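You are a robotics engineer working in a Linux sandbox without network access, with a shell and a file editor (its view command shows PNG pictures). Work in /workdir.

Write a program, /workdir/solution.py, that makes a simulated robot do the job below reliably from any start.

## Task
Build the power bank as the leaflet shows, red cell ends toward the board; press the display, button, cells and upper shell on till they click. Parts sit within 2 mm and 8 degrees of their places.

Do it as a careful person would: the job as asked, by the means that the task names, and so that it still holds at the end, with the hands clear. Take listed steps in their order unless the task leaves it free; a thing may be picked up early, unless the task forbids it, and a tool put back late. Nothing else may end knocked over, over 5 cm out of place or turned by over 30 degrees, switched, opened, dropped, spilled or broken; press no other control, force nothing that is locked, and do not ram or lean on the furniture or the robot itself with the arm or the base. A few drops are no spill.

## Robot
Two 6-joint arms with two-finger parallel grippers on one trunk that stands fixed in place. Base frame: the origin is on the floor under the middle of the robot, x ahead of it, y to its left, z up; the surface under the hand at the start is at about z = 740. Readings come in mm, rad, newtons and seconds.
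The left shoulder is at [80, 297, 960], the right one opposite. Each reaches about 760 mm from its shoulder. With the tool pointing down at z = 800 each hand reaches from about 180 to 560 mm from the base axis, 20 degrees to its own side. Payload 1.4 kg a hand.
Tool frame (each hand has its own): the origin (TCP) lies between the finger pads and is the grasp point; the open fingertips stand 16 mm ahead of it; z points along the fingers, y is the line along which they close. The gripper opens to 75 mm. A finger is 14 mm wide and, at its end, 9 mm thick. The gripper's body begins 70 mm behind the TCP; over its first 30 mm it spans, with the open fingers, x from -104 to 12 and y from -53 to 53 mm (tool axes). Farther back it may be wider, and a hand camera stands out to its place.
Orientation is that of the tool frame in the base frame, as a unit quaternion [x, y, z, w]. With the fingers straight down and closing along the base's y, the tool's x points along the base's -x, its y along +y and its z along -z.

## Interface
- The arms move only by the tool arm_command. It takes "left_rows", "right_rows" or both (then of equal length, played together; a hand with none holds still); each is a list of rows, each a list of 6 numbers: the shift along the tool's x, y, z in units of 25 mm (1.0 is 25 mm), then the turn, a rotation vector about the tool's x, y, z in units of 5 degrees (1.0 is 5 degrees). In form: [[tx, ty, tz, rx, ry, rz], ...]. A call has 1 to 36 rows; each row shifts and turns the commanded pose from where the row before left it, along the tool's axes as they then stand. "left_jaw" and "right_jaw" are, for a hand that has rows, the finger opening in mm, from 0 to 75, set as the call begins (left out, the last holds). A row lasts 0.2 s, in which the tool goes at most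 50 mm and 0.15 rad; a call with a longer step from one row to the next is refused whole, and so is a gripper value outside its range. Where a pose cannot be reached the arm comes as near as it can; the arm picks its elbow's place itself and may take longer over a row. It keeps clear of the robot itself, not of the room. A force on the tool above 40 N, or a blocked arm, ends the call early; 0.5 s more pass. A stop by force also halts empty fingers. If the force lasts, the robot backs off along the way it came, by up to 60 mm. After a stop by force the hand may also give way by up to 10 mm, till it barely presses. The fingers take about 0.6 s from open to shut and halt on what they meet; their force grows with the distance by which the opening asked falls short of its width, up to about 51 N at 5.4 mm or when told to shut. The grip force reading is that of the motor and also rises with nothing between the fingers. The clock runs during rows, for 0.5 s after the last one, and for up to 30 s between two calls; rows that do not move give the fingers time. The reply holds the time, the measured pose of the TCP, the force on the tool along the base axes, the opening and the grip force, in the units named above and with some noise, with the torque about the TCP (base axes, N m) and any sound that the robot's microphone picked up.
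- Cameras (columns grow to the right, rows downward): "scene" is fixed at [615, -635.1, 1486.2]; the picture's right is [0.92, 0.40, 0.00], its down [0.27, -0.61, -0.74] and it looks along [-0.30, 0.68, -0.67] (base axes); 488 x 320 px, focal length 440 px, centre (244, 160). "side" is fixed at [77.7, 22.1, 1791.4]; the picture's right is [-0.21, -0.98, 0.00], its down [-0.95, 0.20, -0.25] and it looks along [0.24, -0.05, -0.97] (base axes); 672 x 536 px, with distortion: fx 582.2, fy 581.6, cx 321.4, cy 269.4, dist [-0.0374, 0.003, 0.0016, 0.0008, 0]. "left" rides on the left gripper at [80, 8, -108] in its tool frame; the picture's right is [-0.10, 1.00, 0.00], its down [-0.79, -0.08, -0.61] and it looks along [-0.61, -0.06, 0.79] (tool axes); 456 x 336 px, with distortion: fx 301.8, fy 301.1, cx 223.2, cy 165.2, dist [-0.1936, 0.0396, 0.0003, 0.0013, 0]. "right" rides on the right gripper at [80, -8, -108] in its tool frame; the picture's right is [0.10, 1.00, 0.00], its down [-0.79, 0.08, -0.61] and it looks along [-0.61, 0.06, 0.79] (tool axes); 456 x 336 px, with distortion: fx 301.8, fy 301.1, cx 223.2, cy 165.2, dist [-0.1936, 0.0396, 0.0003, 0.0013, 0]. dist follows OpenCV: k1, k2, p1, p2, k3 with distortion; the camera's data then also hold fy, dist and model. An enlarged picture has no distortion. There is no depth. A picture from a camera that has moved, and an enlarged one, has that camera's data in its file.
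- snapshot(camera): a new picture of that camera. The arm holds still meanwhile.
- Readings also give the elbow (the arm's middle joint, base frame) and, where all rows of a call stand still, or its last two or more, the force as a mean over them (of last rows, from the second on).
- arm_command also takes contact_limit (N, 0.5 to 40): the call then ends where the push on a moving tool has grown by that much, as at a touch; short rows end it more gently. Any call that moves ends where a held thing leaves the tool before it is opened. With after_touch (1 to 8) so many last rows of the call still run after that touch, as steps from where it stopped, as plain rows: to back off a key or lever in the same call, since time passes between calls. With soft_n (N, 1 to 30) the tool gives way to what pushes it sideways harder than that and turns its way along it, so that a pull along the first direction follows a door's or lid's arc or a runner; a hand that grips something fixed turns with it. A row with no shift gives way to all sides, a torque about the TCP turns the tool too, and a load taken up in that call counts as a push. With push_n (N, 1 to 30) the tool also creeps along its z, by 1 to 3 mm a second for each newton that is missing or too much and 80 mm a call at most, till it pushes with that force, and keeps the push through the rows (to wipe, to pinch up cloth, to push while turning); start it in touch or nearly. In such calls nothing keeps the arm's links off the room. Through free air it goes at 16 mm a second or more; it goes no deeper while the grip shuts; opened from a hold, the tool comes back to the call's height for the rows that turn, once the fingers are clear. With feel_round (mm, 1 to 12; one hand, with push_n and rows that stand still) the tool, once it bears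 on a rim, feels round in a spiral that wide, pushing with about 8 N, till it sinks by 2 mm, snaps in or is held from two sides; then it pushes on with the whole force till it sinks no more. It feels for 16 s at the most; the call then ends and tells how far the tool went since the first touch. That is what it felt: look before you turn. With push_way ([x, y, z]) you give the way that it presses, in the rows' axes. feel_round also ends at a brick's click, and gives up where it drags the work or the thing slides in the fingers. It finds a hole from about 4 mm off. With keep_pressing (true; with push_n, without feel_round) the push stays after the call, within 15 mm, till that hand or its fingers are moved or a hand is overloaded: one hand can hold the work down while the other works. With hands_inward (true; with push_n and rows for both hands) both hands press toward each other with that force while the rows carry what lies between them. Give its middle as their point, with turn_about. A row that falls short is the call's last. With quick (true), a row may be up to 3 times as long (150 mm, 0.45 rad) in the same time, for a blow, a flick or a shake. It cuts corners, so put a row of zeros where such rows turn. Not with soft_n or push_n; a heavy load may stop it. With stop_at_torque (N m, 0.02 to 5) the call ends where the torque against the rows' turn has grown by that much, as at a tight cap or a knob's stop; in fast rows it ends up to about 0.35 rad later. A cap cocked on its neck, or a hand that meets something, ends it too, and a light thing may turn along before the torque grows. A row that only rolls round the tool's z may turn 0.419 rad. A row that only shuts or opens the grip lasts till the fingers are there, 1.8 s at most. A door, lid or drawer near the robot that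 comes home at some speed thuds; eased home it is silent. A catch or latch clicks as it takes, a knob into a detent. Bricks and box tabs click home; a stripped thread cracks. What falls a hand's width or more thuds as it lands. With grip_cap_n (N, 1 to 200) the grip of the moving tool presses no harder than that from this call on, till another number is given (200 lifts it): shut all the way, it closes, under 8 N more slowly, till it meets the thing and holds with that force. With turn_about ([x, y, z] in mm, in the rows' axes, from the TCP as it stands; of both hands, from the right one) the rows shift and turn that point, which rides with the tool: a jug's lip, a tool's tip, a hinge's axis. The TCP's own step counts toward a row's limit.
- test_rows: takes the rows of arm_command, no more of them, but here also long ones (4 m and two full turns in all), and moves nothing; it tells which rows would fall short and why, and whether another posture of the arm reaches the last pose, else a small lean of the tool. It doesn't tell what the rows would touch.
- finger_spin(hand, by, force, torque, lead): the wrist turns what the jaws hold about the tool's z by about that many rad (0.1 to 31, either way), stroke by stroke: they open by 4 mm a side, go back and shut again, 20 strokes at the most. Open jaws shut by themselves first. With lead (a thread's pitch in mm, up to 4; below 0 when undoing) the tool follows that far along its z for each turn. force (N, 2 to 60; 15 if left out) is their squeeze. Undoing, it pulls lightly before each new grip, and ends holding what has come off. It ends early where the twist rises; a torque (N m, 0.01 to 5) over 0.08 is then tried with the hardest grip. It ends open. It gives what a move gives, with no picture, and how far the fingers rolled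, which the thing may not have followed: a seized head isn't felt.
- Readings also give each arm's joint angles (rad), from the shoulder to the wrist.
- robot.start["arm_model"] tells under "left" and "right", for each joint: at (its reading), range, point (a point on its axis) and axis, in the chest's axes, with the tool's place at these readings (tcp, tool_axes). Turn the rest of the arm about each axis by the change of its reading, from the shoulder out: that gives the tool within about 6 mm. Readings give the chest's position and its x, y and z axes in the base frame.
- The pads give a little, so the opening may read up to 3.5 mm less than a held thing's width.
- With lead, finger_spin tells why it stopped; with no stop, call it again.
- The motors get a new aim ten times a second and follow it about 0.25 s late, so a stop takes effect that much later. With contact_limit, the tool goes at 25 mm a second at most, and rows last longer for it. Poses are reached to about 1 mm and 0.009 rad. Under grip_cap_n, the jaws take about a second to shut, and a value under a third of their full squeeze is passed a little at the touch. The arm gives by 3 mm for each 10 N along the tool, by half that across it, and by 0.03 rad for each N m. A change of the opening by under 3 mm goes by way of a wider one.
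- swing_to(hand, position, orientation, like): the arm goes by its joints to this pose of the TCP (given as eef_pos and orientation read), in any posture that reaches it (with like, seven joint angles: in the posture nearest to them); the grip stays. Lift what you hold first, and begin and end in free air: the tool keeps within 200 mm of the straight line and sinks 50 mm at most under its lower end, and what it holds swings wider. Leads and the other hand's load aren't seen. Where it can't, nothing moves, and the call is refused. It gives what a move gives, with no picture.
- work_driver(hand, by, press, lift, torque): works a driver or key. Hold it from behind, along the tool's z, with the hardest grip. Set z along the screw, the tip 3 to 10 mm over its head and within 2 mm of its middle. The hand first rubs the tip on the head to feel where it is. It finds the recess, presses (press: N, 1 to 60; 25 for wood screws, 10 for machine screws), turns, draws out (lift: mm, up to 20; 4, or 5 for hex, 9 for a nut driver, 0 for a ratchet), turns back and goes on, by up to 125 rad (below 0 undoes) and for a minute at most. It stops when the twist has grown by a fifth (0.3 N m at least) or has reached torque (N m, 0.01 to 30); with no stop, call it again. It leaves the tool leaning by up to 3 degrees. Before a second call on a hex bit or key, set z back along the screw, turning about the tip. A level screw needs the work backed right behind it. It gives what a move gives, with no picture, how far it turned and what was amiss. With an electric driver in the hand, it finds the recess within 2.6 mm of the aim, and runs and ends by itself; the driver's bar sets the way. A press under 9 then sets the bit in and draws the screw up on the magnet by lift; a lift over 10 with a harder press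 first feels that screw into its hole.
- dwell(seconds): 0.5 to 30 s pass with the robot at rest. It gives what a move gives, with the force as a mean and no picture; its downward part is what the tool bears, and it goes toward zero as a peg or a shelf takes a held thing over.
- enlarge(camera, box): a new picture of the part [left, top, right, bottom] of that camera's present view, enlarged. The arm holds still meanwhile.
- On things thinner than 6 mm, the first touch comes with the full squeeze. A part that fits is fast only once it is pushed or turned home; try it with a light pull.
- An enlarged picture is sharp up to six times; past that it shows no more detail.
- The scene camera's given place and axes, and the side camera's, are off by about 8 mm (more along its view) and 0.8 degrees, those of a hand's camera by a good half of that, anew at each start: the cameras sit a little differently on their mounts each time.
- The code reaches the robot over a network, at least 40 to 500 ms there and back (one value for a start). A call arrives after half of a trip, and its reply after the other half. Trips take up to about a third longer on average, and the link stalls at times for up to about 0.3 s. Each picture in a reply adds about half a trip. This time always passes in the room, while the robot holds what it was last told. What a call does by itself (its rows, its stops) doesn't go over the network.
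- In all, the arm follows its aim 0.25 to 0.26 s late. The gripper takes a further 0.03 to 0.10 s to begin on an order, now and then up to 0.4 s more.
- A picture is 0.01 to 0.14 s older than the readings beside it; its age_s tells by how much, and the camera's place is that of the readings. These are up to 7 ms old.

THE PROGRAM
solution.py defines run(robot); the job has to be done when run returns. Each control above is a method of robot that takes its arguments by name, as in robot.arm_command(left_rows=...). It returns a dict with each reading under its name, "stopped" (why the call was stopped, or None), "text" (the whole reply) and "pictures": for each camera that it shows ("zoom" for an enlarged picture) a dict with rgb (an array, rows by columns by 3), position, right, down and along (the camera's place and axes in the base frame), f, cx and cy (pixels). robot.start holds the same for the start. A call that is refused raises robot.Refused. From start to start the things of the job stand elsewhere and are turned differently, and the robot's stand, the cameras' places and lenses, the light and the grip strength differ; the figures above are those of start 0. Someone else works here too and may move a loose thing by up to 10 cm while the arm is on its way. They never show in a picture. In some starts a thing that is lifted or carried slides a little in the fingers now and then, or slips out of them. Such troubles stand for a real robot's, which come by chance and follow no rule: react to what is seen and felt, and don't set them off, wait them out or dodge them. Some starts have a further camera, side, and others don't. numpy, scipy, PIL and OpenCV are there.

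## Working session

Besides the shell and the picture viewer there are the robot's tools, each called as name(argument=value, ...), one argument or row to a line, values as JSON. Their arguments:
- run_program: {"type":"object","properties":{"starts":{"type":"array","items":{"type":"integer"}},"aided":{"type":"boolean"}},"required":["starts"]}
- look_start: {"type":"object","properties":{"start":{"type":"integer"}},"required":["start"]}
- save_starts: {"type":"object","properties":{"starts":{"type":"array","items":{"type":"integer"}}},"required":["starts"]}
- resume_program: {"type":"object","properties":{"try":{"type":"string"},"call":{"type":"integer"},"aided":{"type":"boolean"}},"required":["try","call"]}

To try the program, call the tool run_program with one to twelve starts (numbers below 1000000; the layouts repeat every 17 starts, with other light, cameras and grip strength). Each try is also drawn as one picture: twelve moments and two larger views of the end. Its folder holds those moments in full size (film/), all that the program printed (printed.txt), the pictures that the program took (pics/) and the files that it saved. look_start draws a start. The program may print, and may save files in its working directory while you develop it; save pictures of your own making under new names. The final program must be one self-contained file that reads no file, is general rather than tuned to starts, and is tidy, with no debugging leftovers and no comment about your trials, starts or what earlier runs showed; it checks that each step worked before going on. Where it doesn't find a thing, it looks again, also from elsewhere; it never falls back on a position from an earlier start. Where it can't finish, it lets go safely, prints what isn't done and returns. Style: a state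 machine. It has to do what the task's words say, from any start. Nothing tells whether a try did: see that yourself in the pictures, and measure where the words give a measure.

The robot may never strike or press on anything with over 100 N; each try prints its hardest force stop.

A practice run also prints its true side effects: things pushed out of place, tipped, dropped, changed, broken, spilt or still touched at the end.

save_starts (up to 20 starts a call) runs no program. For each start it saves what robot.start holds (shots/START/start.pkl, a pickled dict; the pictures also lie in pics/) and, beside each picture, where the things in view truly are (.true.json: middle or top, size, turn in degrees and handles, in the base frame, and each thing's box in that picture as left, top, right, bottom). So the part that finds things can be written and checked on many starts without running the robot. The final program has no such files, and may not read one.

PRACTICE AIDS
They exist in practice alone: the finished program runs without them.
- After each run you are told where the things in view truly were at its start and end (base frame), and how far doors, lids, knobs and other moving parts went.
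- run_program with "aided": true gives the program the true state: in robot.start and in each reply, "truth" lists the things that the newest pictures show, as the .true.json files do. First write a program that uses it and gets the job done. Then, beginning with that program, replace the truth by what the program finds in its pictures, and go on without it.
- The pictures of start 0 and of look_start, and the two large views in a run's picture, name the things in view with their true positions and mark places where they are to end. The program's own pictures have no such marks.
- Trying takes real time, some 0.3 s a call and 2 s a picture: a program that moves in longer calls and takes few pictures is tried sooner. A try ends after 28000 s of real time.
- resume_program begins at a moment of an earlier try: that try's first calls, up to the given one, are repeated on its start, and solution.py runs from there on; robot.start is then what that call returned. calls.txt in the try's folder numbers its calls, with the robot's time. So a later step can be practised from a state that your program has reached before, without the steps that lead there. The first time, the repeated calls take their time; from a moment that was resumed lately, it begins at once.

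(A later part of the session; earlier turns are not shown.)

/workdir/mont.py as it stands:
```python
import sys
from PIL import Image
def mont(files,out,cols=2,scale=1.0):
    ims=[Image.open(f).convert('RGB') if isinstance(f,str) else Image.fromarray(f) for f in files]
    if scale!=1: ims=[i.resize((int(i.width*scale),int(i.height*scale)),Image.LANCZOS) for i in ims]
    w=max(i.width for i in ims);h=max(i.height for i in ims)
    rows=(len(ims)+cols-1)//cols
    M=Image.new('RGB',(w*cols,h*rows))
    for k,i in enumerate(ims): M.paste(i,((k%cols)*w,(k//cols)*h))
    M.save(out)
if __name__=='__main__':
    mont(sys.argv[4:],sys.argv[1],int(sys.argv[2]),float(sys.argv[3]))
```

```bash
cd /workdir && cat src/65_search.py src/70_room.py
```

```text
# ---------------------------------------------------------------------------
# Finding things
# ---------------------------------------------------------------------------

class Window:
    """A square grid of samples about a point of a picture, to compare a shape's colours with."""

    def __init__(self, picture, shape, point, others, margin, grain):
        self.picture, self.shape = picture, shape
        self.step = max(grain * picture.scale(point), 1.0)
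        self.half, self.margin = (math.ceil(mm * picture.scale(point) / self.step) for mm in (1.2 * shape.reach, margin))
        offsets = self.step * np.arange(-self.half - self.margin, self.half + self.margin + 1)
        self.pixels = picture.project(point) + np.stack(np.meshgrid(offsets, offsets), -1)
        behind = picture.render(others, self.pixels.reshape(-1, 2))[1].reshape(self.pixels.shape[:2])
        self.visible = picture.holds(self.pixels) & (behind != UNKNOWN)
        other = np.maximum(picture.suits(behind, self.pixels), picture.suits(BACKGROUND, self.pixels)) + 0.01
        self.gains = {}
        for colour in set(shape.colour) - {UNKNOWN}:
            own = picture.suits(colour, self.pixels)
            self.gains[colour] = np.float32(self.visible * (own - other) / (own + other))
        if HOLE in self.gains:
            self.gains[HOLE] = -self.gains[shape.colour[0]]
        # Metal mirrors what is about it, so those colours tell nothing against it.
        self.mirrored = other > picture.suits(METAL, self.pixels) + 0.02
        if METAL in self.gains:
            self.gains[METAL][self.mirrored] = 0

    def colours(self, T, pixels):
        return self.picture.render([(self.shape, T)], pixels.reshape(-1, 2))[1].reshape(pixels.shape[:2])

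    def best_shift(self, T):
        """The shape's score where it fits best, and its pose moved there across the bench."""
        drawn = self.colours(T, self.pixels[self.margin:-self.margin, self.margin:-self.margin])
        scores = sum(cv2.matchTemplate(gain, np.float32(drawn == colour), cv2.TM_CCORR) for colour, gain in self.gains.items())
        moved = (np.unravel_index(scores.argmax(), scores.shape)[::-1] - np.full(2, self.margin)) * self.step
        middle = apply(T, self.shape.middle)
        there = self.picture.onto_plane(self.picture.project(middle) + moved, middle[2])[0]
        return float(scores.max()), pose(there - middle) @ T

    def likeness(self, T):
        """How well the colours in and about the shape suit it, up to 1, and the share of it that is in view."""
        drawn = self.colours(T, self.pixels)
        inside = drawn != BACKGROUND
        rim = cv2.dilate(np.uint8(inside), np.ones((2 * self.margin + 1,) * 2)) > cv2.dilate(np.uint8(inside), np.ones((3, 3)))
        own = sum(gain[drawn == colour].sum() for colour, gain in self.gains.items())
        spill = (self.gains[self.shape.colour[0]][rim] > 0).sum()
        counted = (inside & self.visible & (drawn != UNKNOWN) & ~(self.mirrored & (drawn == METAL))).sum()
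        return (own - spill) / (counted + spill + 1), (inside & self.visible).sum() / (inside.sum() + 1)


def mark_evidence(picture, T, others, middle, radius, hole):
    """From -1 to 1: whether a round hole, or a plain place, shows where it should; 0 where that is out of sight."""
    angles = np.arange(24) * 15 * DEG
    rings = np.array([0.2, 0.45, 0.7, 1.25, 1.5])[:, None, None] * np.c_[np.cos(angles), np.sin(angles), 0 * angles]
    points = apply(T, middle + radius * rings).reshape(-1, 3)
    pixels = picture.project(points)
    facing = unit(picture.eye[:3, 3] - apply(T, middle)) @ T[:3, 2] * (1 if middle[2] > 0 else -1)
    hidden = picture.render(others, pixels)[0] < apply(inv(picture.eye), points)[:, 2] - 3
    if facing * radius * picture.scale(points[0]) < 2 or facing < 0.25 or hidden.any() or not picture.holds(pixels).all():
        return 0.0
    tone = cv2.remap(picture.tone[..., 0], np.float32(pixels[None]), None, cv2.INTER_LINEAR).reshape(5, -1)
    off = np.abs(tone - np.median(tone[3:]))
    inside, rim = off[:3].mean(), off[3:].mean()
    return float(np.clip((inside - 1.5 * rim - 0.04 if hole else 0.1 - inside - rim) / 0.05, -1, 1))


def likeness(picture, kind, shape, T, others):
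    alike, in_view = Window(picture, shape, apply(T, shape.middle), others, 4, shape.reach / 70).likeness(T)
    return alike + 0.1 * sum(mark_evidence(picture, T, others, *mark) for mark in kind.marks), in_view


@dataclass
class Match:
    fit: Fit
    likeness: float
    in_view: float

    def sure(self):
        return self.likeness > 0.45 and self.fit.support > 0.6 and self.fit.count >= 15 and self.in_view > 0.7

    def rank(self):
        return self.likeness + self.fit.support / 2 + 0.03 * self.fit.T[2, 2]


def about(point, axis, angle):
    return pose(point) @ turn(axis, angle) @ pose(-point)


def recognise(picture, kind, shape, point, others, tumbled=False):
    """Tries a shape in all the ways in which it can rest near a point, or has tumbled there; gives the best match."""
    window = Window(picture, shape, point + 8 * Z, others, shape.reach, shape.reach / 22)
    guesses = []
    for face in kind.faces:
        yaws = np.arange(1 if kind.spin is not None and face[kind.spin] and not tumbled else 24) * 15 * DEG
        tilts = [about(shape.middle, axis, angle * DEG) for number, axis in enumerate(np.eye(3)) for angle in (-28, 28)
                 if tumbled and not axis @ face and number != kind.spin]
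        for tilt in [SAME, *tilts]:
            tries = [window.best_shift(kind.resting(face, point, yaw) @ tilt) for yaw in yaws]
            guesses += [(score, T) for k, (score, T) in enumerate(tries)
                        if score >= max(tries[k - 1][0], tries[(k + 1) % len(tries)][0])]
    guesses.sort(key=lambda guess: -guess[0])
    matches = []
    for score, T in guesses[:10 if tumbled else 6]:
        if score < 0.7 * guesses[0][0]:
            break
        near = Window(picture, shape, apply(T, shape.middle), others, shape.reach / 6, shape.reach / 35)
        for axis in (Z, X, Y, Z, X, Y) if tumbled else (Z,):
            turned = (about(apply(T, shape.middle), axis, angle * DEG) @ T for angle in (0, -3, 3, -6, 6, -9, 9))
            T = max(map(near.best_shift, turned), key=lambda guess: guess[0])[1]
        tilt = 0.05 if shape.reach > 50 else 0.12
        fit = fit_shape(picture, shape, T, T, np.diag(np.square([5, 5, 5, tilt, tilt, tilt])), others)
        matches.append(Match(fit, *likeness(picture, kind, shape, fit.T, others)))
    return max(matches, default=Match(Fit(SAME), -1, 0), key=Match.rank)


def patches(picture, kind, scene, shell=None):
    """Points under the patches of a kind's colour that lie amid bench or mat, or on a shell; the largest first."""
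    own, ground, covered = picture.suits(kind.colour), picture.suits(BACKGROUND), picture.covered(scene, 5)
    mask, upon = (own > 0.1) & (own > ground), np.zeros_like(covered)
    if shell is not None:
        upon = picture.covered([shell], 5) & ~picture.covered([entry for entry in scene if entry[0] is not shell[0]], 3)
        thick = np.ones((math.ceil(2.5 * picture.scale(shell[1][:3, 3])),) * 2)
        upon &= cv2.morphologyEx(np.uint8(mask & (own > picture.suits(WHITE))), cv2.MORPH_OPEN, thick) > 0
    mask = cv2.morphologyEx(np.uint8(mask & ~covered | upon), cv2.MORPH_CLOSE, np.ones((3, 3)))
    _, labels, sizes, centres = cv2.connectedComponentsWithStats(mask)
    reach, found = kind.shape.reach, []
    ring = (reach + 8) * np.array([(math.cos(a), math.sin(a), 0) for a in np.arange(24) * 15 * DEG])
    for (_, _, width, height, area), centre, raised in zip(sizes[1:], centres[1:], np.bincount(labels.ravel(), upon.ravel())[1:]):
        point = picture.onto_plane(centre, BENCH_TOP + 8 + 7 * raised / area)[0]
        scale = picture.scale(point)
        if area < max(5, (0.15 * reach * scale) ** 2) or max(width, height) > (3 * reach * kind.number + 10) * scale:
            continue
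        around = picture.project(point + ring)
        u, v = np.int32(around[picture.holds(around)].T)
        if (ground[v, u] > 0.03).sum() > 0.35 * (~covered[v, u]).sum() or raised:
            found.append((-area, len(found), point - 8 * Z))
    return [point for _, _, point in sorted(found)]


def ground_under(picture, shape, T, others):
    """What a thing rests on, judged by the colours about its foot."""
    foot = apply(T, shape.corners) * (1, 1, 0)
    foot = cv2.convexHull(np.float32(foot[:, :2]))[:, 0]
    rim = np.linspace(foot, np.roll(foot, 1, 0), 8).reshape(-1, 2)
    away = rim - rim.mean(0)
    rim += 4 * away / np.linalg.norm(away, axis=1, keepdims=True)
    pixels = picture.project(np.c_[rim, np.full(len(rim), BENCH_TOP)])
    owner = picture.render([(shape, T), *others], pixels)[2]
    free = picture.holds(pixels) & ((owner < 0) | (owner > len(FINGER_SHAPES) + 1))
    bench, mat = (picture.suits(colour, pixels[free]) for colour in (BENCH, MAT))
    bench, mat = (((a > b) & (a > 0.005)).sum() / (free.sum() + 0.1) for a, b in ((bench, mat), (mat, bench)))
    if bench + mat < 0.6:
        return Ground(5, 6, 0.25)
    return Ground() if mat < 0.03 and bench > 0.8 else Ground(MAT_THICKNESS * mat / (bench + mat), 1.3, 0.05)


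class Finder:
    def __init__(self, world):
        self.world = world
        self.misses = []    # kinds and places at which a thing was looked for closely, in vain

    def adopt(self, arm, thing, picture, match):
        ground = ground_under(picture, self.world.whole_shape(thing), match.fit.T, self.world.scene(arm, thing))
        thing.put(match.fit.T)
        self.world.take_in(arm, thing, picture, match.fit)
        thing.rest(ground)

    def match(self, arm, thing, picture, point):
        """The best match near a point. A thing that has been lost may have fallen, and lie in any way."""
        shape, others = self.world.whole_shape(thing), self.world.scene(arm, thing)
        match = recognise(picture, thing.kind, shape, point, others)
        if self.was_lost(thing.kind) and match.likeness > 0.1 and match.rank() < 1.25:
            tumbled = recognise(picture, thing.kind, shape, point, others, True)
            match = tumbled if tumbled.rank() > match.rank() + 0.08 else match
        return match

    def was_lost(self, kind):
        return any(lost is kind for lost, _ in self.misses)

    def examine(self, arm, thing, point):
        """Looks closely at a point, and takes a thing to lie there if it surely shows."""
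        shape = self.world.whole_shape(thing)
        for _ in range(2):
            picture = arm.picture([point + 8 * Z], 1.2 * shape.reach + 12)
            match = self.match(arm, thing, picture, point)
            middle = apply(match.fit.T, shape.middle)
            if match.likeness < 0.3 or picture.holds(picture.project(apply(match.fit.T, shape.points))).all():
                break
            point = np.r_[middle[:2], point[2]]
        misses = sum(kind is thing.kind and np.linalg.norm(middle - place) < 12 for kind, place in self.misses)
        if match.sure() and misses < 4:
            self.adopt(arm, thing, picture, match)

    def in_view(self, arm, thing, picture):
        corners = apply(thing.pose(), thing.kind.shape.corners)
        hidden = picture.render(hand_shapes(arm), picture.project(corners))[2] >= 0
        return (np.abs(arm.pixels(corners) - 0.5) < 0.48).all() and not hidden.any()

    def spot(self, arm, picture):
        """Goes through a wide picture: measures the loose things known to be in it, and seeks the missing ones."""
        for kind in KINDS:
            for thing in self.world.loose(kind):
                picture.eye = arm.eye()
                if thing.known and thing.carrier is None and self.in_view(arm, thing, picture):
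                    thing.known = self.world.see(arm, thing)
        for kind in KINDS:
            tried, shell = [], self.world.shell
            upon = (LOWER.shape, shell.pose()) if shell.known and self.was_lost(kind) else None
            while missing := [thing for thing in self.world.loose(kind) if not thing.known]:
                picture.eye = arm.eye()
                points = [point for point in patches(picture, kind, self.world.scene(arm), upon)
                          if all(np.linalg.norm(point - old) > 0.6 * kind.shape.reach for old in tried)]
                if not points or len(tried) >= 5 + kind.number:
                    break
                tried.append(points[0])
                self.examine(arm, missing[0], points[0])

    def confirm(self, arm, thing):
        """Looks at a thing from near by; tells whether it lies as was thought, and else learns how it does."""
        shape, point = self.world.whole_shape(thing), np.r_[thing.middle()[:2], max(thing.points()[:, 2].min(), BENCH_TOP)]
        picture = arm.picture(thing.points(), 14)
        seen = self.world.measure(arm, thing, picture, 10)
        match = self.match(arm, thing, picture, point)
        before = likeness(picture, thing.kind, shape, thing.pose(), self.world.scene(arm, thing))[0]
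        if match.sure() and (not seen or match.likeness > before + 0.06 and match.in_view > 0.95):
            self.adopt(arm, thing, picture, match)
            return False
        if not seen:
            self.lose(arm, thing)
        return seen

    def lose(self, arm, thing):
        """Notes that a thing is not where it was, and looks round for it."""
        self.misses.append((thing.kind, thing.middle()))
        thing.hand_to(None)
        thing.known = False
        self.spot(arm, arm.picture())


# ---------------------------------------------------------------------------
# The room about the hands: a map of heights
# ---------------------------------------------------------------------------

GRID = 2.0
MAP_X, MAP_Y = np.arange(0, 900, GRID), np.arange(-640, 640, GRID)
MAP_CELLS = np.stack(np.meshgrid(MAP_X, MAP_Y, indexing="ij"), -1)
BEAM_FRONT, BEAM_TOP, COLUMN_RADIUS, COLUMN_TOP = 168.0, 835.0, 122.0, 1100.0


def cells_of(points):
    rows = np.clip(((points[..., 0] - MAP_X[0]) / GRID + 0.5).astype(np.int32), 0, len(MAP_X) - 1)
    return rows, np.clip(((points[..., 1] - MAP_Y[0]) / GRID + 0.5).astype(np.int32), 0, len(MAP_Y) - 1)


def disc(radius):
    return cv2.getStructuringElement(cv2.MORPH_ELLIPSE, (2 * round(radius / GRID) + 1,) * 2)


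def largest_outline(mask):
    """The convex outline of the largest patch in a mask."""
    outlines = cv2.findContours(mask, cv2.RETR_EXTERNAL, cv2.CHAIN_APPROX_SIMPLE)[0]
    return cv2.convexHull(max(outlines, key=cv2.contourArea, default=np.zeros((1, 1, 2), np.int32)))


def finger_points(width):
    """Points on both fingers' faces, close together at the tips."""
    points = []
    for z in (16, 12, 8, 3, -4, -12, -24, -38, -52):
        back, thick = min(-FINGER_WIDTH / 2, 0.9 * z - 19), np.interp(z, (-66, -14), (31, FINGER_THICKNESS))
        for x in np.linspace(back, FINGER_WIDTH / 2, 4 if z > 0 else 5):
            points += [(x, sign * (width / 2 + y), z) for sign in (1, -1) for y in (0, thick)]
    return np.array(points)


BODY_POINTS = np.array([(x, y, z) for z in (-70, -100, -170) for x in np.linspace(-104, 12, 6)
                        for y in np.linspace(-53, 53, 5) if z == -70 or x in (-104, 12) or abs(y) == 53])
CAMERA_POINTS = np.vstack([apply(camera_mount(sign), box(0, both(13), both(13), (-24, 1))[1]) for sign in (1, -1)])


class Room:
    """Where the hand cameras have seen bare bench or mat. All else behind it or beyond its far edges counts as tall."""

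    def __init__(self):
        self.views, self.drawn = [], False
        self.bench, self.beneath = np.zeros((2, *MAP_CELLS.shape[:2]), bool)
        self.ground = np.full(MAP_CELLS.shape[:2], BENCH_TOP, np.float32)
        self.inside = np.full(MAP_CELLS.shape[:2], -100, np.float32)

    def add(self, arm, picture):
        """Keeps a picture, with the readings from which its camera's pose follows."""
        label = np.select([picture.covered(hand_shapes(arm), 9), picture.suits(BENCH) > 0.1, picture.suits(MAT) > 0.1], [0, 1, 2])
        self.views.append((arm, arm.joints, picture, np.uint8(label)))

    def draw(self, things):
        """Draws the map anew. What lies under these things counts as bench."""
        self.beneath |= Clearance(self, things).wide > BENCH_TOP + MAT_THICKNESS
        cells = np.dstack([MAP_CELLS, np.full(MAP_CELLS.shape[:2], BENCH_TOP)])
        seen = np.zeros((3, *MAP_CELLS.shape[:2]), bool)
        for arm, joints, picture, label in self.views:
            picture.eye = tool_at(joints + arm.bend(joints), arm.sign) @ arm.mount.value
            found = cv2.remap(label, np.float32(picture.project(cells)), None, cv2.INTER_NEAREST)
            seen |= found == np.arange(3)[:, None, None]
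        bench, mat = (cv2.morphologyEx(np.uint8(mask), cv2.MORPH_OPEN, disc(8)) for mask in seen[1:])
        mat = cv2.fillConvexPoly(np.zeros_like(mat), largest_outline(cv2.morphologyEx(mat, cv2.MORPH_CLOSE, disc(16))), 1)
        free = cv2.morphologyEx(bench | mat, cv2.MORPH_CLOSE, disc(44))
        under = self.beneath & cv2.fillConvexPoly(np.zeros_like(free), largest_outline(free), 1)
        bench, free = bench | under, free | under
        behind = free[cells_of(MAP_CELLS * np.linspace(0.3, 1, 40)[:, None, None, None])].any(0)
        corners = MAP_CELLS[tuple(cv2.approxPolyDP(largest_outline(free), 3, True)[:, 0].T[::-1])]
        for a, b in zip(corners, np.roll(corners, 1, 0)):
            outward = np.array([b[1] - a[1], a[0] - b[0]])
            outward *= np.sign(outward @ (a - corners.mean(0)))
            if np.linalg.norm(outward) > 80 and outward @ a > 0:
                behind |= MAP_CELLS @ outward > a @ outward
        tall = cv2.morphologyEx(np.uint8(behind & (free == 0)), cv2.MORPH_OPEN, disc(16))
        self.inside = GRID * (cv2.distanceTransform(tall, cv2.DIST_L2, 5) - cv2.distanceTransform(1 - tall, cv2.DIST_L2, 5))
        self.drawn = True
        self.bench = (cv2.erode(bench, disc(8)) > 0) & (cv2.dilate(mat, disc(8)) == 0)
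        self.ground = np.float32(BENCH_TOP + MAT_THICKNESS * cv2.erode(mat, disc(6)))


class Clearance:
    """Rates hand poses against the room and some things in it."""

    def __init__(self, room, things):
        self.room = room
        tops, solids = np.zeros_like(room.ground), []
        for thing in things:
            T = thing.pose()
            solids += [apply(T, points) for _, points in thing.kind.solids]
        for points in sorted(solids, key=lambda points: points[:, 2].max()):
            cv2.fillConvexPoly(tops, cv2.convexHull(np.stack(cells_of(points)[::-1], -1)), points[:, 2].max())
        self.tops, self.near = tops, cv2.dilate(tops, disc(2))
        self.wide = np.maximum(cv2.dilate(tops, disc(12)), room.ground)

    def reach_cost(self, arm, poses):
        """Low where the arm has room to move about these poses, endless where it cannot take them."""
        joints = joints_for(poses, arm.sign)
        readings = joints - arm.offsets.value
        spare = np.minimum(readings - JOINT_LOW, JOINT_HIGH - readings).min(-1)
        possible = (spare > 0) & (joints[..., 2] > JOINT_LOW[2]) & (poses[..., 1, 3] * arm.sign > -140)
        return np.where(possible, np.clip(1 - spare / 0.2, 0, 1) ** 2, np.inf)

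    def body_cost(self, poses, load=np.zeros((0, 3))):
        """The cost of how near the gripper's body, its camera and a load come to the bench, the robot and tall things.

        Tall things may lean back, as a card that stands there does, so a high point may reach over them at a price.
        """
        points = np.vstack([CAMERA_POINTS, BODY_POINTS, load]) @ poses[:, :3, :3].transpose(0, 2, 1) + poses[:, None, :3, 3]
        where, height = cells_of(points), points[..., 2] - BENCH_TOP
        inside = self.room.inside[where]
        low = (points[..., 2] - self.wide[where])[:, :points.shape[1] - len(load)].min(1)
        fouls = np.maximum((inside - 0.33 * height + 8).max(1), 1 - low)
        column = np.hypot(points[..., 0] - SHOULDER[0], np.abs(points[..., 1]) - SHOULDER[1])
        robot = np.maximum(BEAM_FRONT - points[..., 0], COLUMN_RADIUS - column)
        robot[:, :len(CAMERA_POINTS)] -= 58 * (points[:, :len(CAMERA_POINTS), 2] > BEAM_TOP)
        fouls = np.maximum(fouls, np.minimum(robot, COLUMN_TOP - points[..., 2]).max(1))
        return np.where(fouls > 0, 50 + fouls, 0) + np.clip(inside.max(1) + 25, 0, None) / 15 + np.clip(3 - low / 4, 0, 3)

    def finger_cost(self, poses, width):
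        """The cost of how near the fingers come to other things while they open from this width."""
        cost = 0.0
        for play, tops, price in ((5, self.tops, 8.0), (9, self.tops, 3.0), (9, self.near, 3.0), (16, self.near, 0.5)):
            points = finger_points(min(width + play, OPEN)) @ poses[:, :3, :3].transpose(0, 2, 1) + poses[:, None, :3, 3]
            cost = cost + price * (points[..., 2] < tops[cells_of(points)] + 2).sum(1) ** 0.25
        return cost

    def cost(self, arm, poses, width):
        cost = self.reach_cost(arm, poses) + 2 * (1 + poses[:, 2, 2])
        cost += self.reach_cost(arm, shift(z=20) @ poses) + np.minimum(self.reach_cost(arm, shift(z=50) @ poses), 3)
        some = np.flatnonzero(np.isfinite(cost))
        for part in np.array_split(some, 1 + len(some) // 2000):
            cost[part] += self.body_cost(poses[part]) + self.finger_cost(poses[part], width)
        return cost
```

```bash
cd /workdir && cat src/80_plan.py src/23_kinds.py
```

```text
# ---------------------------------------------------------------------------
# Planning: which hand takes a part how, and whether it must be set down on the way
# ---------------------------------------------------------------------------

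LEAN_IN, LEAN_OUT = -38 * DEG, 52 * DEG
TIP_CORNERS = FINGERTIP + np.outer(both(FINGER_WIDTH / 2), X)
CARRY_HEIGHT = BENCH_TOP + 45
HOME = np.array([300.0, 0.0])
AWKWARD, RISKY, HOPELESS = 8.0, 20.0, 100.0


def workable(poses, width, floor):
    """Hand poses with their lean limited and their fingertips kept off the floor, and what that costs."""
    lean = np.arctan2(-poses[:, 2, 0], -poses[:, 2, 2])
    excess = lean - np.clip(lean, LEAN_IN, LEAN_OUT)
    upright = np.tile(np.eye(4), (len(poses), 1, 1))
    upright[:, :3, :3] = Rotation.from_rotvec(np.outer(excess, Y)).as_matrix()
    poses = poses @ shift(*FINGERTIP) @ upright @ shift(*-FINGERTIP)
    lowest = (poses[:, 2, :3] @ TIP_CORNERS.T).min(1) + poses[:, 2, 3] - np.abs(poses[:, 2, 1]) * (width / 2 + FINGER_THICKNESS + 3)
    rise = np.clip(floor + 0.8 - lowest, 0, None)
    poses[:, 2, 3] += rise
    fine = (np.abs(excess) < 12 * DEG) & (np.abs(poses[:, 2, 1]) < 0.4) & (rise < 6)
    return poses, np.where(fine, rise / 6 + 3 * np.abs(excess), np.inf)


def outline_of(points, count):
    """So many points on each side of the outline that these points have from above."""
    hull = cv2.convexHull(np.float32(points[:, :2]))[:, 0]
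    return np.linspace(hull, np.roll(hull, 1, 0), count).reshape(-1, 2)


def rough_grasps(thing, arm):
    """Grasps of a part's near end, not square to it, for where the arm can only just reach."""
    T, points = thing.pose(), thing.points()
    rim = np.c_[outline_of(points, 30), np.full(30 * len(outline_of(points, 1)), points[:, 2].min())]
    bearing = heading(thing.middle() - SHOULDER * (1, arm.sign, 1))
    grasps = []
    for yaw, lean, depth in itertools.product(np.arange(-40, 41, 8), (28, 42, 52), (8, 13, 20)):
        frame = turn(Z, bearing + yaw * DEG)
        local = apply(inv(frame), rim)
        front = min(local[:, 0].min() + depth, local[:, 0].mean() + 7)
        held, passed = (local[local[:, 0] < front + more, 1] for more in (0, 4))
        tips = (front - 4, (held.min() + held.max()) / 2, local[0, 2] + min(8, 0.6 * np.ptp(points[:, 2])))
        G = inv(T) @ frame @ hand_pose(tips, 0, lean * DEG) @ shift(*-FINGERTIP)
        width = 2 * np.abs(passed - tips[1]).max()
        skew = math.acos(min(np.abs(G[:3, 1]).max(), 1))
        if width < OPEN - 7:
            grasps.append(Grasp(G, width, False, 8 * skew + 16 / depth, True))
    return grasps


@dataclass
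class Move:
    thing: Thing
    arm: Arm
    grasp: Grasp
    origin: np.ndarray      # the part's pose where it is taken, turned in the way that goes with the grasp
    direct: bool            # whether it goes into the shell without being set down
    cost: float
    width: float = 0.0      # the opening at which the fingers took hold


class Planner:
    def __init__(self, world, room):
        self.world, self.room = world, room
        self.failures = []      # arms, and poses in which they did not get on

    def clearance(self, *without):
        return Clearance(self.room, [thing for thing in self.world.things if thing.known and thing not in without
                                     and thing.carrier not in (*without, *self.world.arms)])

    def hand_costs(self, clearance, arm, poses, width):
        """The cost of hand poses, which is the higher the more they are like those that have failed."""
        costs = 1 + clearance.cost(arm, poses, width)
        for T in (T for by, T in self.failures if by is arm):
            near = np.linalg.norm(poses[:, :2, 3] - T[:2, 3], axis=1) < 20
            costs += 3 * near * np.exp(8 * ((poses[:, :3, :3] * T[:3, :3]).sum((1, 2)) - 3))
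        return costs

    def grasp_costs(self, clearance, kind, grasps, rests):
        """For each pose of a part at rest, each arm and each grasp: the cost of that hand pose."""
        floors = np.array([apply(T, kind.shape.points)[:, 2].min() for T in rests])
        costs = np.full((len(rests), 2, len(grasps)), np.inf)
        for number, grasp in enumerate(grasps):
            poses, cost = workable(rests @ grasp.G, grasp.width, floors)
            some = np.flatnonzero(np.isfinite(cost))
            for side, arm in enumerate(self.world.arms if len(some) else ()):
                costs[some, side, number] = (cost[some] + grasp.cost * (not grasp.fits)
                                             + self.hand_costs(clearance, arm, poses[some], grasp.width))
        return costs

    def seat_costs(self, clearance, grasps, seats):
        """As grasp_costs, for putting a part into its seat."""
        costs = np.full((len(seats), 2, len(grasps)), np.inf)
        for number, grasp in enumerate(grasps):
            for side, arm in enumerate(self.world.arms if grasp.fits else ()):
                costs[:, side, number] = grasp.cost + self.hand_costs(clearance, arm, seats @ grasp.G, grasp.width)
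        return costs

    def resting_places(self, clearance, kind, faces):
        """Poses in which a part could be set down on bare bench, at places spread about the middle."""
        taken = np.float32(~self.room.bench | (clearance.wide > BENCH_TOP))
        half = math.ceil(kind.shape.reach / GRID) + 1
        places = []
        for face, yaw in itertools.product(faces, np.arange(0, 360, 15 if kind.shape.reach > 50 else 30)):
            T = kind.resting(face, (0, 0, 0), yaw * DEG)
            foot = np.zeros((2 * half + 1,) * 2, np.float32)
            cv2.fillConvexPoly(foot, np.int32(np.rint(outline_of(apply(T, kind.shape.points), 1)[:, ::-1] / GRID)) + half, 1)
            fits = MAP_CELLS[(cv2.filter2D(taken, -1, foot) < 0.5) & (MAP_CELLS[..., 0] > 220)]
            for wish in itertools.product((290, 370, 440), (-200, -70, 70, 200)) if len(fits) else ():
                places.append(shift(*fits[((fits - wish) ** 2).sum(1).argmin()], BENCH_TOP) @ T)
        return np.unique(np.reshape(places, (-1, 4, 4)), axis=0)

    def can_seat(self, arm, hand, width):
        """Whether an arm can take this pose over the shell."""
        loads = self.world.riders(arm)
        return self.clearance(self.world.shell, *loads).cost(arm, hand[None], width)[0] < HOPELESS / 2

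    def shell_costs(self, poses, steps):
        """For poses of the lower shell: the cost of the hardest of these steps."""
        clearance = Clearance(self.room, [])
        return np.max([self.seat_costs(clearance, kind.grasps, poses @ seat).min((1, 2)) for kind, seat in steps], 0)

    def plan(self, things, steps):
        """The first move on the cheapest way to bring one of these parts into its seat; it may be to move another away.

        For the lower shell: to a place at which all the steps can be done.
        """
        kind, grasps = things[0].kind, things[0].kind.grasps
        move = self.cheapest(things, steps, grasps)
        for thing in things if move.cost > RISKY and kind.shape.reach < 50 else ():
            rough = [grasp for arm in self.world.arms for grasp in rough_grasps(thing, arm)]
            costs = self.grasp_costs(self.clearance(thing), kind, rough, thing.pose()[None]).min((0, 1))
            more = kind.grasps + [rough[k] for k in np.argsort(costs)[:8]]
            if (other := self.cheapest([thing], steps, more)).cost <= move.cost:
                move, grasps = other, more
        return move if move.cost < RISKY else self.make_room(move, steps, grasps)

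    def make_room(self, move, steps, grasps):
        """The move that takes away a part which is in the way of this move, or else this move."""
        def pick_cost(*without):
            return self.grasp_costs(self.clearance(thing, *without), thing.kind, grasps, origins).min()

        thing = move.thing
        origins = thing.pose() @ np.array(thing.kind.turns)
        near = [other for other in self.world.riders(None) if other is not thing and distance(other.pose(), thing.pose()) < 200]
        other = min(near, key=pick_cost, default=thing)
        if pick_cost(other) < pick_cost() - 8:
            away = self.cheapest([other], steps, other.kind.grasps, False)
            return away if away.cost < move.cost else move
        return move

    def ways(self, things, steps, grasps):
        """For a part that is held, by each arm and in each grasp: the costs of seating it at once, and of going on by
        way of each of some resting places; and those places."""
        kind, shell = things[0].kind, self.world.shell
        upright = all(kind.face_down(thing.pose()) is kind.faces[0] for thing in things)
        clearance = self.clearance(*things[:1] if len(things) == 1 else ())
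        places = self.resting_places(clearance, kind, kind.faces[:1] if upright else kind.faces)
        costs = self.grasp_costs(clearance, kind, grasps, places) + 1
        if kind is LOWER:
            finish, resting = np.full(costs.shape[1:], np.inf), 5 * self.shell_costs(places, steps)
        else:
            seat = shell.pose() @ next(seat for fitted, seat in steps if fitted is kind)
            finish = self.seat_costs(self.clearance(shell, *things), grasps, seat[None])[0]
            resting = np.full(len(places), np.inf)
        for _ in range(4):
            held = np.minimum(finish, (costs + resting[:, None, None]).min(0, initial=np.inf))
            resting = np.minimum(resting, (costs + held).min((1, 2)))
        return finish, costs + resting[:, None, None], places

    def cheapest(self, things, steps, grasps, due=True):
        finish, onward, _ = self.ways(things, steps, grasps)
        finish = np.where(due, finish, np.inf)
        held, moves = np.minimum(finish, onward.min(0, initial=np.inf)), []
        for thing in things:
            origins = thing.pose() @ np.array(thing.kind.turns)
            total = held + self.grasp_costs(self.clearance(thing), thing.kind, grasps, origins)
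            alike, side, number = np.unravel_index(total.argmin(), total.shape)
            moves.append(Move(thing, self.world.arms[side], grasps[number], origins[alike],
                              bool(finish[side, number] <= held[side, number] < np.inf), total.min()))
        return min(moves, key=lambda move: move.cost)

    def place_for(self, move, steps):
        """Where best to set down the part that is held; where it came from, if nothing else will do."""
        thing = move.thing
        present = Grasp(inv(thing.node.value), move.width, False, HOPELESS)
        _, onward, places = self.ways([thing], steps, thing.kind.grasps + [present])
        costs = onward[:, self.world.arms.index(move.arm), -1]
        return places[costs.argmin()] if np.isfinite(costs).any() else move.origin

    def routes(self, arm, goal):
        """Ways from where a hand is to a goal, the best first: up, across by the joints, and down; some of them bowed."""
        start, clearance = arm.pose(), self.clearance()
        load = np.vstack([TIP_CORNERS, *(apply(thing.node.value, thing.kind.shape.corners)
                                         for thing in self.world.riders(arm))])
        first, last = joints_for(start, arm.sign), joints_for(goal, arm.sign)
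        shares = np.linspace(0, 1, 2 + int(np.abs((last - first) * (18, 14, 12, 10, 9, 9)).max()))
        level = np.array([tool_at(first + share * (last - first), arm.sign) for share in shares])
        lowest = (level[:, 2, :3] @ np.vstack([load, CAMERA_POINTS, BODY_POINTS]).T).min(1)
        level[:, 2, 3] = np.maximum(start[2, 3] + shares * (goal[2, 3] - start[2, 3]), CARRY_HEIGHT - lowest)
        bow = np.sqrt(np.sin(math.pi * shares).clip(0))
        homeward = HOME - level[:, :2, 3]
        homeward /= np.maximum(np.linalg.norm(homeward, axis=1, keepdims=True), 100)
        routes = []
        for pull, lift in itertools.product((0, 50, 110), (0, 60)):
            path = level.copy()
            path[:, :3, 3] += bow[:, None] * np.c_[pull * homeward, np.full(len(path), lift)]
            cost = clearance.body_cost(path, load) + np.minimum(clearance.reach_cost(arm, path), 3)
            routes.append((cost.max() + cost.mean() + (pull + lift) / 100, len(routes), path))
        for _, _, path in sorted(routes):
            yield [T for A, B in zip([start, *path], [*path, goal]) for T in between(A, B)]


# ---------------------------------------------------------------------------
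# The parts: how they can lie, how they are held and where they belong
# ---------------------------------------------------------------------------

FINGERTIP = np.array([0.0, 0.0, 16.0])
FINGER_WIDTH, FINGER_THICKNESS = 14.0, 9.0
HALF_TURNS = (SAME, turn(Z, math.pi))


@dataclass(eq=False)
class Grasp:
    G: np.ndarray       # the tool in the part's frame
    width: float
    fits: bool          # whether the part can go into the shell in this grasp
    cost: float
    rough: bool = False     # whether the part may turn as the fingers shut on it


def tool_on(tips, closing, way):
    """The tool's pose with the fingertips at a point."""
    return pose(tips, np.c_[np.cross(closing, way), closing, way]) @ shift(*-FINGERTIP)


def holds(tips, closing, width, cost=0.0, rise=0.0):
    """Grasps from above, in which a part can go into the shell. The leaning ones reach farther; their tips may rise."""
    return [Grasp(tool_on(tips + rise * math.sin(lean) * Z, y, rot(-y * lean) @ -Z), width, True, cost + 10 * lean)
            for lean in (0, 14 * DEG, 26 * DEG) for y in (closing, -closing)]


def pinches(point, closing, width, past=3.0, cost=0.0):
    """Grasps from all round a closing axis, with the fingertips so many mm past a point of the part."""
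    ways = [rot(closing * angle) @ (X if abs(closing[2]) > 0.5 else -Z) for angle in np.arange(24) * 15 * DEG]
    return [Grasp(tool_on(point + past * way, y, way), width, False, cost) for way in ways for y in (closing, -closing)]


@dataclass(eq=False)
class Kind:
    name: str
    solids: list
    colour: int                 # the colour by which it is sought
    grasps: list
    faces: tuple = (-Z,)        # its directions that can point down while it rests, upright first
    turns: tuple = (SAME,)      # the turns that leave it alike
    spin: int = None            # the axis about which it is round
    marks: tuple = ()           # round places on its top or its foot: middle, radius and whether it is a hole
    number: int = 1
    entry: float = 0.0          # how far over its seat it begins to touch the shell
    release: float = 0.0        # how far over its seat it is let go, at the least
    play: float = 4.0           # how far each finger can draw back from it there
    click: float = 0.0          # how hard it may be pressed for its click, in N; 0 where it has none

    def __post_init__(self):
        self.shape = Shape(self.solids)

    def face_down(self, T):
        return min(self.faces, key=lambda face: T[2, :3] @ face)

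    def resting(self, face, point, yaw):
        """Its pose on a face, with its middle over a point of the surface."""
        T = turn(Z, yaw) @ pose(rotation=rotation_onto(face, -Z) if face[2] < 0.9 else rot(math.pi * X))
        middle, foot = apply(T, self.shape.middle), apply(T, self.shape.points)[:, 2].min()
        return pose(np.asarray(point) - (middle[0], middle[1], foot)) @ T


LOWER = Kind("lower shell", LOWER_SOLIDS, WHITE,
             [grasp for x in (0, -50, 50) for grasp in pinches((x, 0, 6), Y, 48.7, cost=abs(x) / 25)])
TORCH = Kind("torch", TORCH_SOLIDS, YELLOW,
             holds((0, 0, 11), X, 9) + holds((0, 0, 11.5), Y, 28, cost=0.3)
             + pinches((0, 0, 8.5), X, 9) + pinches((0, 0, 8.5), Y, 28) + pinches((0, 0, 8.5), Z, 17),
             faces=(-Z, Z, X, -X, Y, -Y), entry=13, release=1.5)
BAR = Kind("contact bar", BAR_SOLIDS, BLACK,
           holds((0, 0, 10), X, 5) + holds((0, 0, 11), Y, 41, cost=0.3)
           + pinches((0, 0, 8), X, 5) + pinches((0, 0, 8), Y, 41) + pinches((0, 0, 8), Z, 16),
           faces=(-Z, Z, X, Y), turns=HALF_TURNS, entry=11, release=1.5)
BOARD = Kind("board", BOARD_SOLIDS, GREEN,
             holds((6, 0, 3.2), Y, 14, rise=FINGER_WIDTH / 2)
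             + [g for g in pinches((6.5, 0, 6), Y, 14) + pinches((1.9, -3, 5.5), X, 23.4, cost=0.3) if g.G[2, 2] < -0.6]
             + pinches((0, 0, 0.7), Y, 40, cost=1.0),
             faces=(-Z, Z, X), entry=10, release=1, play=2.5)
DISPLAY = Kind("display", DISPLAY_SOLIDS, BLUE,
               holds((0, 0, 9.8), X, 11) + holds((0, 0, 8), Y, 22, cost=0.3)
               + pinches((0, 0, 7), X, 11) + pinches((0, 0, 7), Y, 22) + pinches((0, 0, 7), Z, 14),
               faces=(-Z, Z, X, Y), turns=HALF_TURNS, entry=8, click=12)
BUTTON = Kind("button", BUTTON_SOLIDS, RED,
              holds((0, 0, 9), X, 8.9) + pinches((0, 0, 7.5), Y, 8.9),
              faces=(-Z, Z, X), turns=tuple(turn(Z, a) for a in np.arange(12) * 30 * DEG), spin=2,
              marks=(((0, 0, 15), 2.4, False), ((0, 0, 0), 2.4, True)), entry=6, click=12)
CELL = Kind("cell", CELL_SOLIDS, PURPLE,
            holds((0, 0, -2), Y, 18.4) + pinches((0, 0, 0), Y, 18.4, 4) + pinches((0, 0, 0), X, 65, cost=0.5),
            spin=0, number=4, entry=16, release=4, play=1.8, click=18)
UPPER = Kind("upper shell", UPPER_SOLIDS, GREY,
             holds((0, 0, 7), Y, 48.3) + [grasp for x in (0, -55, 55) for grasp in pinches((x, 0, 8), Y, 48.3, cost=abs(x) / 25)],
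             marks=(((69.3, 13, 16), 5.8, True), ((-69.3, -13, 16), 5.8, False)), entry=17, click=28)
KINDS = (LOWER, UPPER, BOARD, TORCH, CELL, DISPLAY, BAR, BUTTON)

# The leaflet's steps: each part with its seat in the lower shell, whose x points to the board.
STEPS = ((TORCH, shift(-85.5, 0, 2.4)), (BAR, shift(-9.4, 0, 2.3)), (BOARD, shift(76.5, 0, 5)),
         (DISPLAY, shift(69.3, -7.1, 7)), (BUTTON, shift(69.3, 13, 9.5)),
         *((CELL, shift(x, y, 11.7)) for x in (-45.1, 26.5) for y in (-11.1, 11.1)),
         (UPPER, shift(0, 0, 7.3)))
```

```bash
cd /workdir && cat dev/n.sh dev/s.py dev/ov.py dev/p3.py dev/p1.py; for s in 58 66; do echo == $s; python3 dev/s.py "021_start$s" | cut -c1-200 | head -30; done
```

```text
#!/bin/bash
# n.sh run from to : notes without the detail lines
grep -v "  see\|  rec\|THING" /workdir/runs/$1/notes.txt | awk -v a=${2:-0} -v b=${3:-99999} '$1>=a && $1<=b' | cut -c1-${4:-150}
"""s.py pattern: one line per move"""
import sys,glob,re
for d in sorted(glob.glob('/workdir/runs/'+sys.argv[1])):
    print('==',d.split('/')[-1],open(d+'/printed.txt').read().strip()[-110:].replace('\n',' | '));out=[];al=0
    lo,hi=(int(sys.argv[2]),int(sys.argv[3])) if len(sys.argv)>3 else (0,1e9)
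    for l in open(d+'/notes.txt'):
        w=l.split()
        if len(w)<2 or not w[0].isdigit() or not lo<=int(w[0])<=hi: continue
        nums=lambda:re.findall(r'-?\d+\.\d+|inf',l)
        if w[1]=='align': al+=1;continue
        if w[1] in('see','rec','THING','in','left','right','real','width'): continue
        if al: out.append('a%d'%al);al=0
        if w[1]=='MOVE': out.append('\n%s %s %s%s%s %.0f:'%(w[0],w[2][:4],w[-4][0].upper(),w[-3],'' if w[-2]=='True' else '~',float(w[-1])))
        elif w[1]=='at': n=nums();out.append('g(%.0f,%.0f,%.0f)'%tuple(map(float,n[:3])))
        elif w[1]=='down': n=nums();out.append('D%.0f(%.1f,%.1f)'%tuple(map(float,n[:3])))
        elif w[1]=='pressed': out.append('P%.0f'%float(nums()[2]))
        elif w[1]=='fingertips': out.append('F%.0f'%float(nums()[2]))
        elif w[1]=='INSPECT': out.append('I=%s'%nums()[0])
        elif w[1]=='set': out.append('aside')
        elif w[1]=='UNSEEN': out.append('?'+w[2][:3])
        elif w[1]=='REPLY': out.append('!' if 'snap' in l else '<%s>'%l[10:70].strip())
        else: out.append('<%s>'%l[:80].strip())
    print(' '.join(out).lstrip('\n'))
import sys,glob;sys.path.insert(0,'/workdir')
from mont import mont
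import os
for f in glob.glob('/workdir/tmp/*'):os.remove(f)
d=glob.glob('/workdir/runs/%s'%sys.argv[1])[0]
from replay import picfiles
fs=[f for c in sys.argv[2:] for f in (sorted(glob.glob('%s/m%03d_*'%(d,int(c)))) or [picfiles(d)[int(c)]])]
mont(fs,'/workdir/tmp/a.png',min(4,len(fs)),1)
"""room maps from the surveys of recorded runs, drawn by the present source"""
exec(open('/workdir/dev/p1.py').read().split("if __name__")[0])
from replay import replay
import build
src=build.source(['/workdir/dev/hooks.py'])+'\nDEV["survey_only"]=True\n'
ims=[]
for run in sys.argv[1:]:
    G=replay('/workdir/runs/'+run,None,src);job=G['DEV']['job'];ims.append(drawroom(job,run))
mont(ims,'/workdir/tmp/a.png',3,1)
exec(open('/workdir/dev/lib.py').read())
import snap
def drawroom(job,name):
    r=job.room;c=job.planner.clearance()
    im=np.zeros((*r.bench.shape,3),'u1');im[:]=(90,90,90);im[r.bench]=(200,200,200);im[r.ground>741]=(60,120,220);im[r.inside>0]=(160,60,60);im[c.near>0]=(255,255,0)
    for x in range(100,900,100): im[x//2,::4]=255
    for y in range(-600,640,100): im[::4,(y+640)//2]=255
    im=np.ascontiguousarray(im[::-1,::-1]);cv2.putText(im,name,(4,14),0,0.5,(255,255,0),1);return im
if __name__=='__main__':
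    ims=[]
    for n in (6,7,15):
        job=snap.load('019_start%d_end'%n,globals());ims.append(drawroom(job,str(n)))
        if n==7:
            P_=job.planner;sh=job.shell;print(sh.middle(),heading(sh.pose()[:3,0])/DEG,P_.shell_costs(sh.pose()[None],STEPS))
            cl=P_.clearance(sh);pl=P_.resting_places(cl,LOWER,LOWER.faces);print(len(pl),np.sort(P_.shell_costs(pl,STEPS))[:20])
            print(P_.grasp_costs(cl,LOWER,sh.pose()[None]))
            for a in job.world.arms:
                for g in LOWER.grasps: print(joints_for(sh.pose()@g.G,a.sign),joints_for(shift(z=50)@sh.pose()@g.G,a.sign))
    mont(ims,'/workdir/tmp/a.png',3,1)
== 58
== 021_start58 ot found. Still to be fitted: torch, contact bar, board, display, button, cell, cell, cell, cell, upper shell.
95 torc L0 2: 
100 torc L0 2: a1 g(1,-1,1) a3 D0(-0.8,-0.7) <None ['heard: thud']> <None ['heard: thud']> I=inf
== 66
== 021_start66 Not done, as the button was not found. Still to be fitted: button, cell, cell, cell, cell, upper shell.
78 torc L6 3: a1 g(-1,-0,-0) a2 D-0(-1.3,0.5) I=1.64 a1 F-0 I=0.57 
115 cont Rr~ 15: a2 g(-4,0,-1) 
130 cont Rr~ 18: a2 ?con 
139 cont Rr~ 23: ?con 
169 cont Rr~ 20: a1 ?con 
178 cont Rr~ 23: a2 g(1,1,1) ?con ?con ?con ?con aside 
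205 cont L0 2: a2 g(-1,-3,1) a3 D-0(-1.7,-0.9) I=0.19 
237 boar L25~ 8: a2 g(-7,-0,-8) 
249 boar L14~ 8: a2 g(-1,0,-0) aside 
276 boar L0 2: a3 g(-0,-1,-1) a2 D-0(-0.2,-0.6) I=0.79 
304 disp L5~ 6: a3 g(-0,-3,0) aside 
333 disp L0 2: a2 g(0,-0,0) a3 D-0(-1.9,-0.3) ! P-1 I=0.80 
362 butt L11~ 7: a3 g(-1,1,1) <None ['heard: thud']> <None ['heard: thud']> ?but ?cel
```

```bash
cd /workdir && dev/n.sh 021_start58 95 150 170; dev/n.sh 021_start66 360 400 170; grep -n "" runs/021_start58/calls.txt | sed -n 108,135p | cut -c1-200
```

```text
95 MOVE torch left 0 True 2.00
100 MOVE torch left 0 True 2.00
105 align 0 0.69 [0.4 -0.7 0.6 | -0.4 -0.1 0.1]
108 at grip [1.2 -1.1 0.9 | -0.4 -0.1 0.1]
109 width 7.90
111 in hand [0.0, 0.3, -0.2] [0.6, -0.2, -0.1] 1.87
116 in hand [-0.0, 0.1, -0.4] [0.7, -0.4, -0.0] 2.07
116 align 0 4.20 [0.9 -3.9 2.3 | 0.4 -0.4 -0.5]
118 in hand [-0.0, 0.1, -0.5] [0.7, -0.5, -0.0] 2.14
118 align 1 1.16 [-0.8 0.5 -0.6 | -0.3 -0.3 -0.2]
120 in hand [-0.0, 0.1, -0.5] [0.7, -0.5, -0.0] 2.17
120 align 2 0.88 [0.7 -0.4 0.4 | -0.1 0.1 0.2]
122 down 0.21 [-0.8 -0.7 2.4 | 0.2 -0.1 -0.3] 0.40 False
123 REPLY None ['heard: thud']
124 REPLY None ['heard: thud']
126 INSPECT torch inf [0.0 0.0 0.0 | 0.0 0.0 0.0] False
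362 INSPECT display 0.80 [-0.7 -0.8 -1.1 | 1.4 -0.3 -0.6] True
362 MOVE button left 11 False 6.53
367 align 0 4.98 [-8.0 1.9 -5.3 | -0.6 -0.7 -0.6]
369 align 1 4.13 [6.0 -2.4 4.0 | -0.6 0.8 -1.8]
371 align 2 0.69 [0.4 0.5 1.0 | -0.5 -0.4 -0.8]
375 at grip [-0.9 1.3 1.2 | -0.7 -0.9 -0.8]
376 width 7.90
378 in hand [-1.9, 0.0, -0.6] [0.0, 0.8, -0.0] 
381 in hand [-2.0, 0.0, -0.6] [0.0, 0.9, -0.0] 
385 REPLY None ['heard: thud']
386 REPLY None ['heard: thud']
388 UNSEEN button 0.10 7 [13.3 4.1 -1.4 | -0.0 -0.0 0.0]
390 UNSEEN cell 0.52 71 [0.3 -4.6 0.7 | -0.1 -0.1 -0.2]
108:108 151.2 s arm_command
109:109 152.7 s arm_command
110:110 155.5 s arm_command
111:111 155.8 s enlarge
112:112 156.4 s test_rows
113:113 162.2 s arm_command
114:114 162.6 s enlarge
115:115 169.5 s arm_command
116:116 169.9 s enlarge
117:117 177.0 s arm_command
118:118 177.3 s enlarge
119:119 184.5 s arm_command
120:120 184.8 s enlarge
121:121 188.6 s arm_command
122:122 190.4 s arm_command
123:123 191.7 s arm_command
124:124 195.4 s arm_command
125:125 196.7 s arm_command
126:126 197.0 s enlarge
127:127 198.1 s enlarge
128:128 198.8 s enlarge
129:129 209.8 s enlarge
130:130 221.0 s enlarge
131:131 230.8 s enlarge
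132:132 240.3 s test_rows
133:133 248.3 s arm_command
134:134 250.1 s arm_command
135:135 250.4 s enlarge
```

```bash
cd /workdir && rm -f tmp/*; ls runs/021_start58 | head -8; cd dev && python3 ov.py 021_start58 114 120 126 127 && ls ../tmp
```

```text
calls.txt
film
film.png
log.pkl
m007_1_low.jpg
m008_2_low.jpg
m009_3_low.jpg
m010_4_low.jpg
a.png
```

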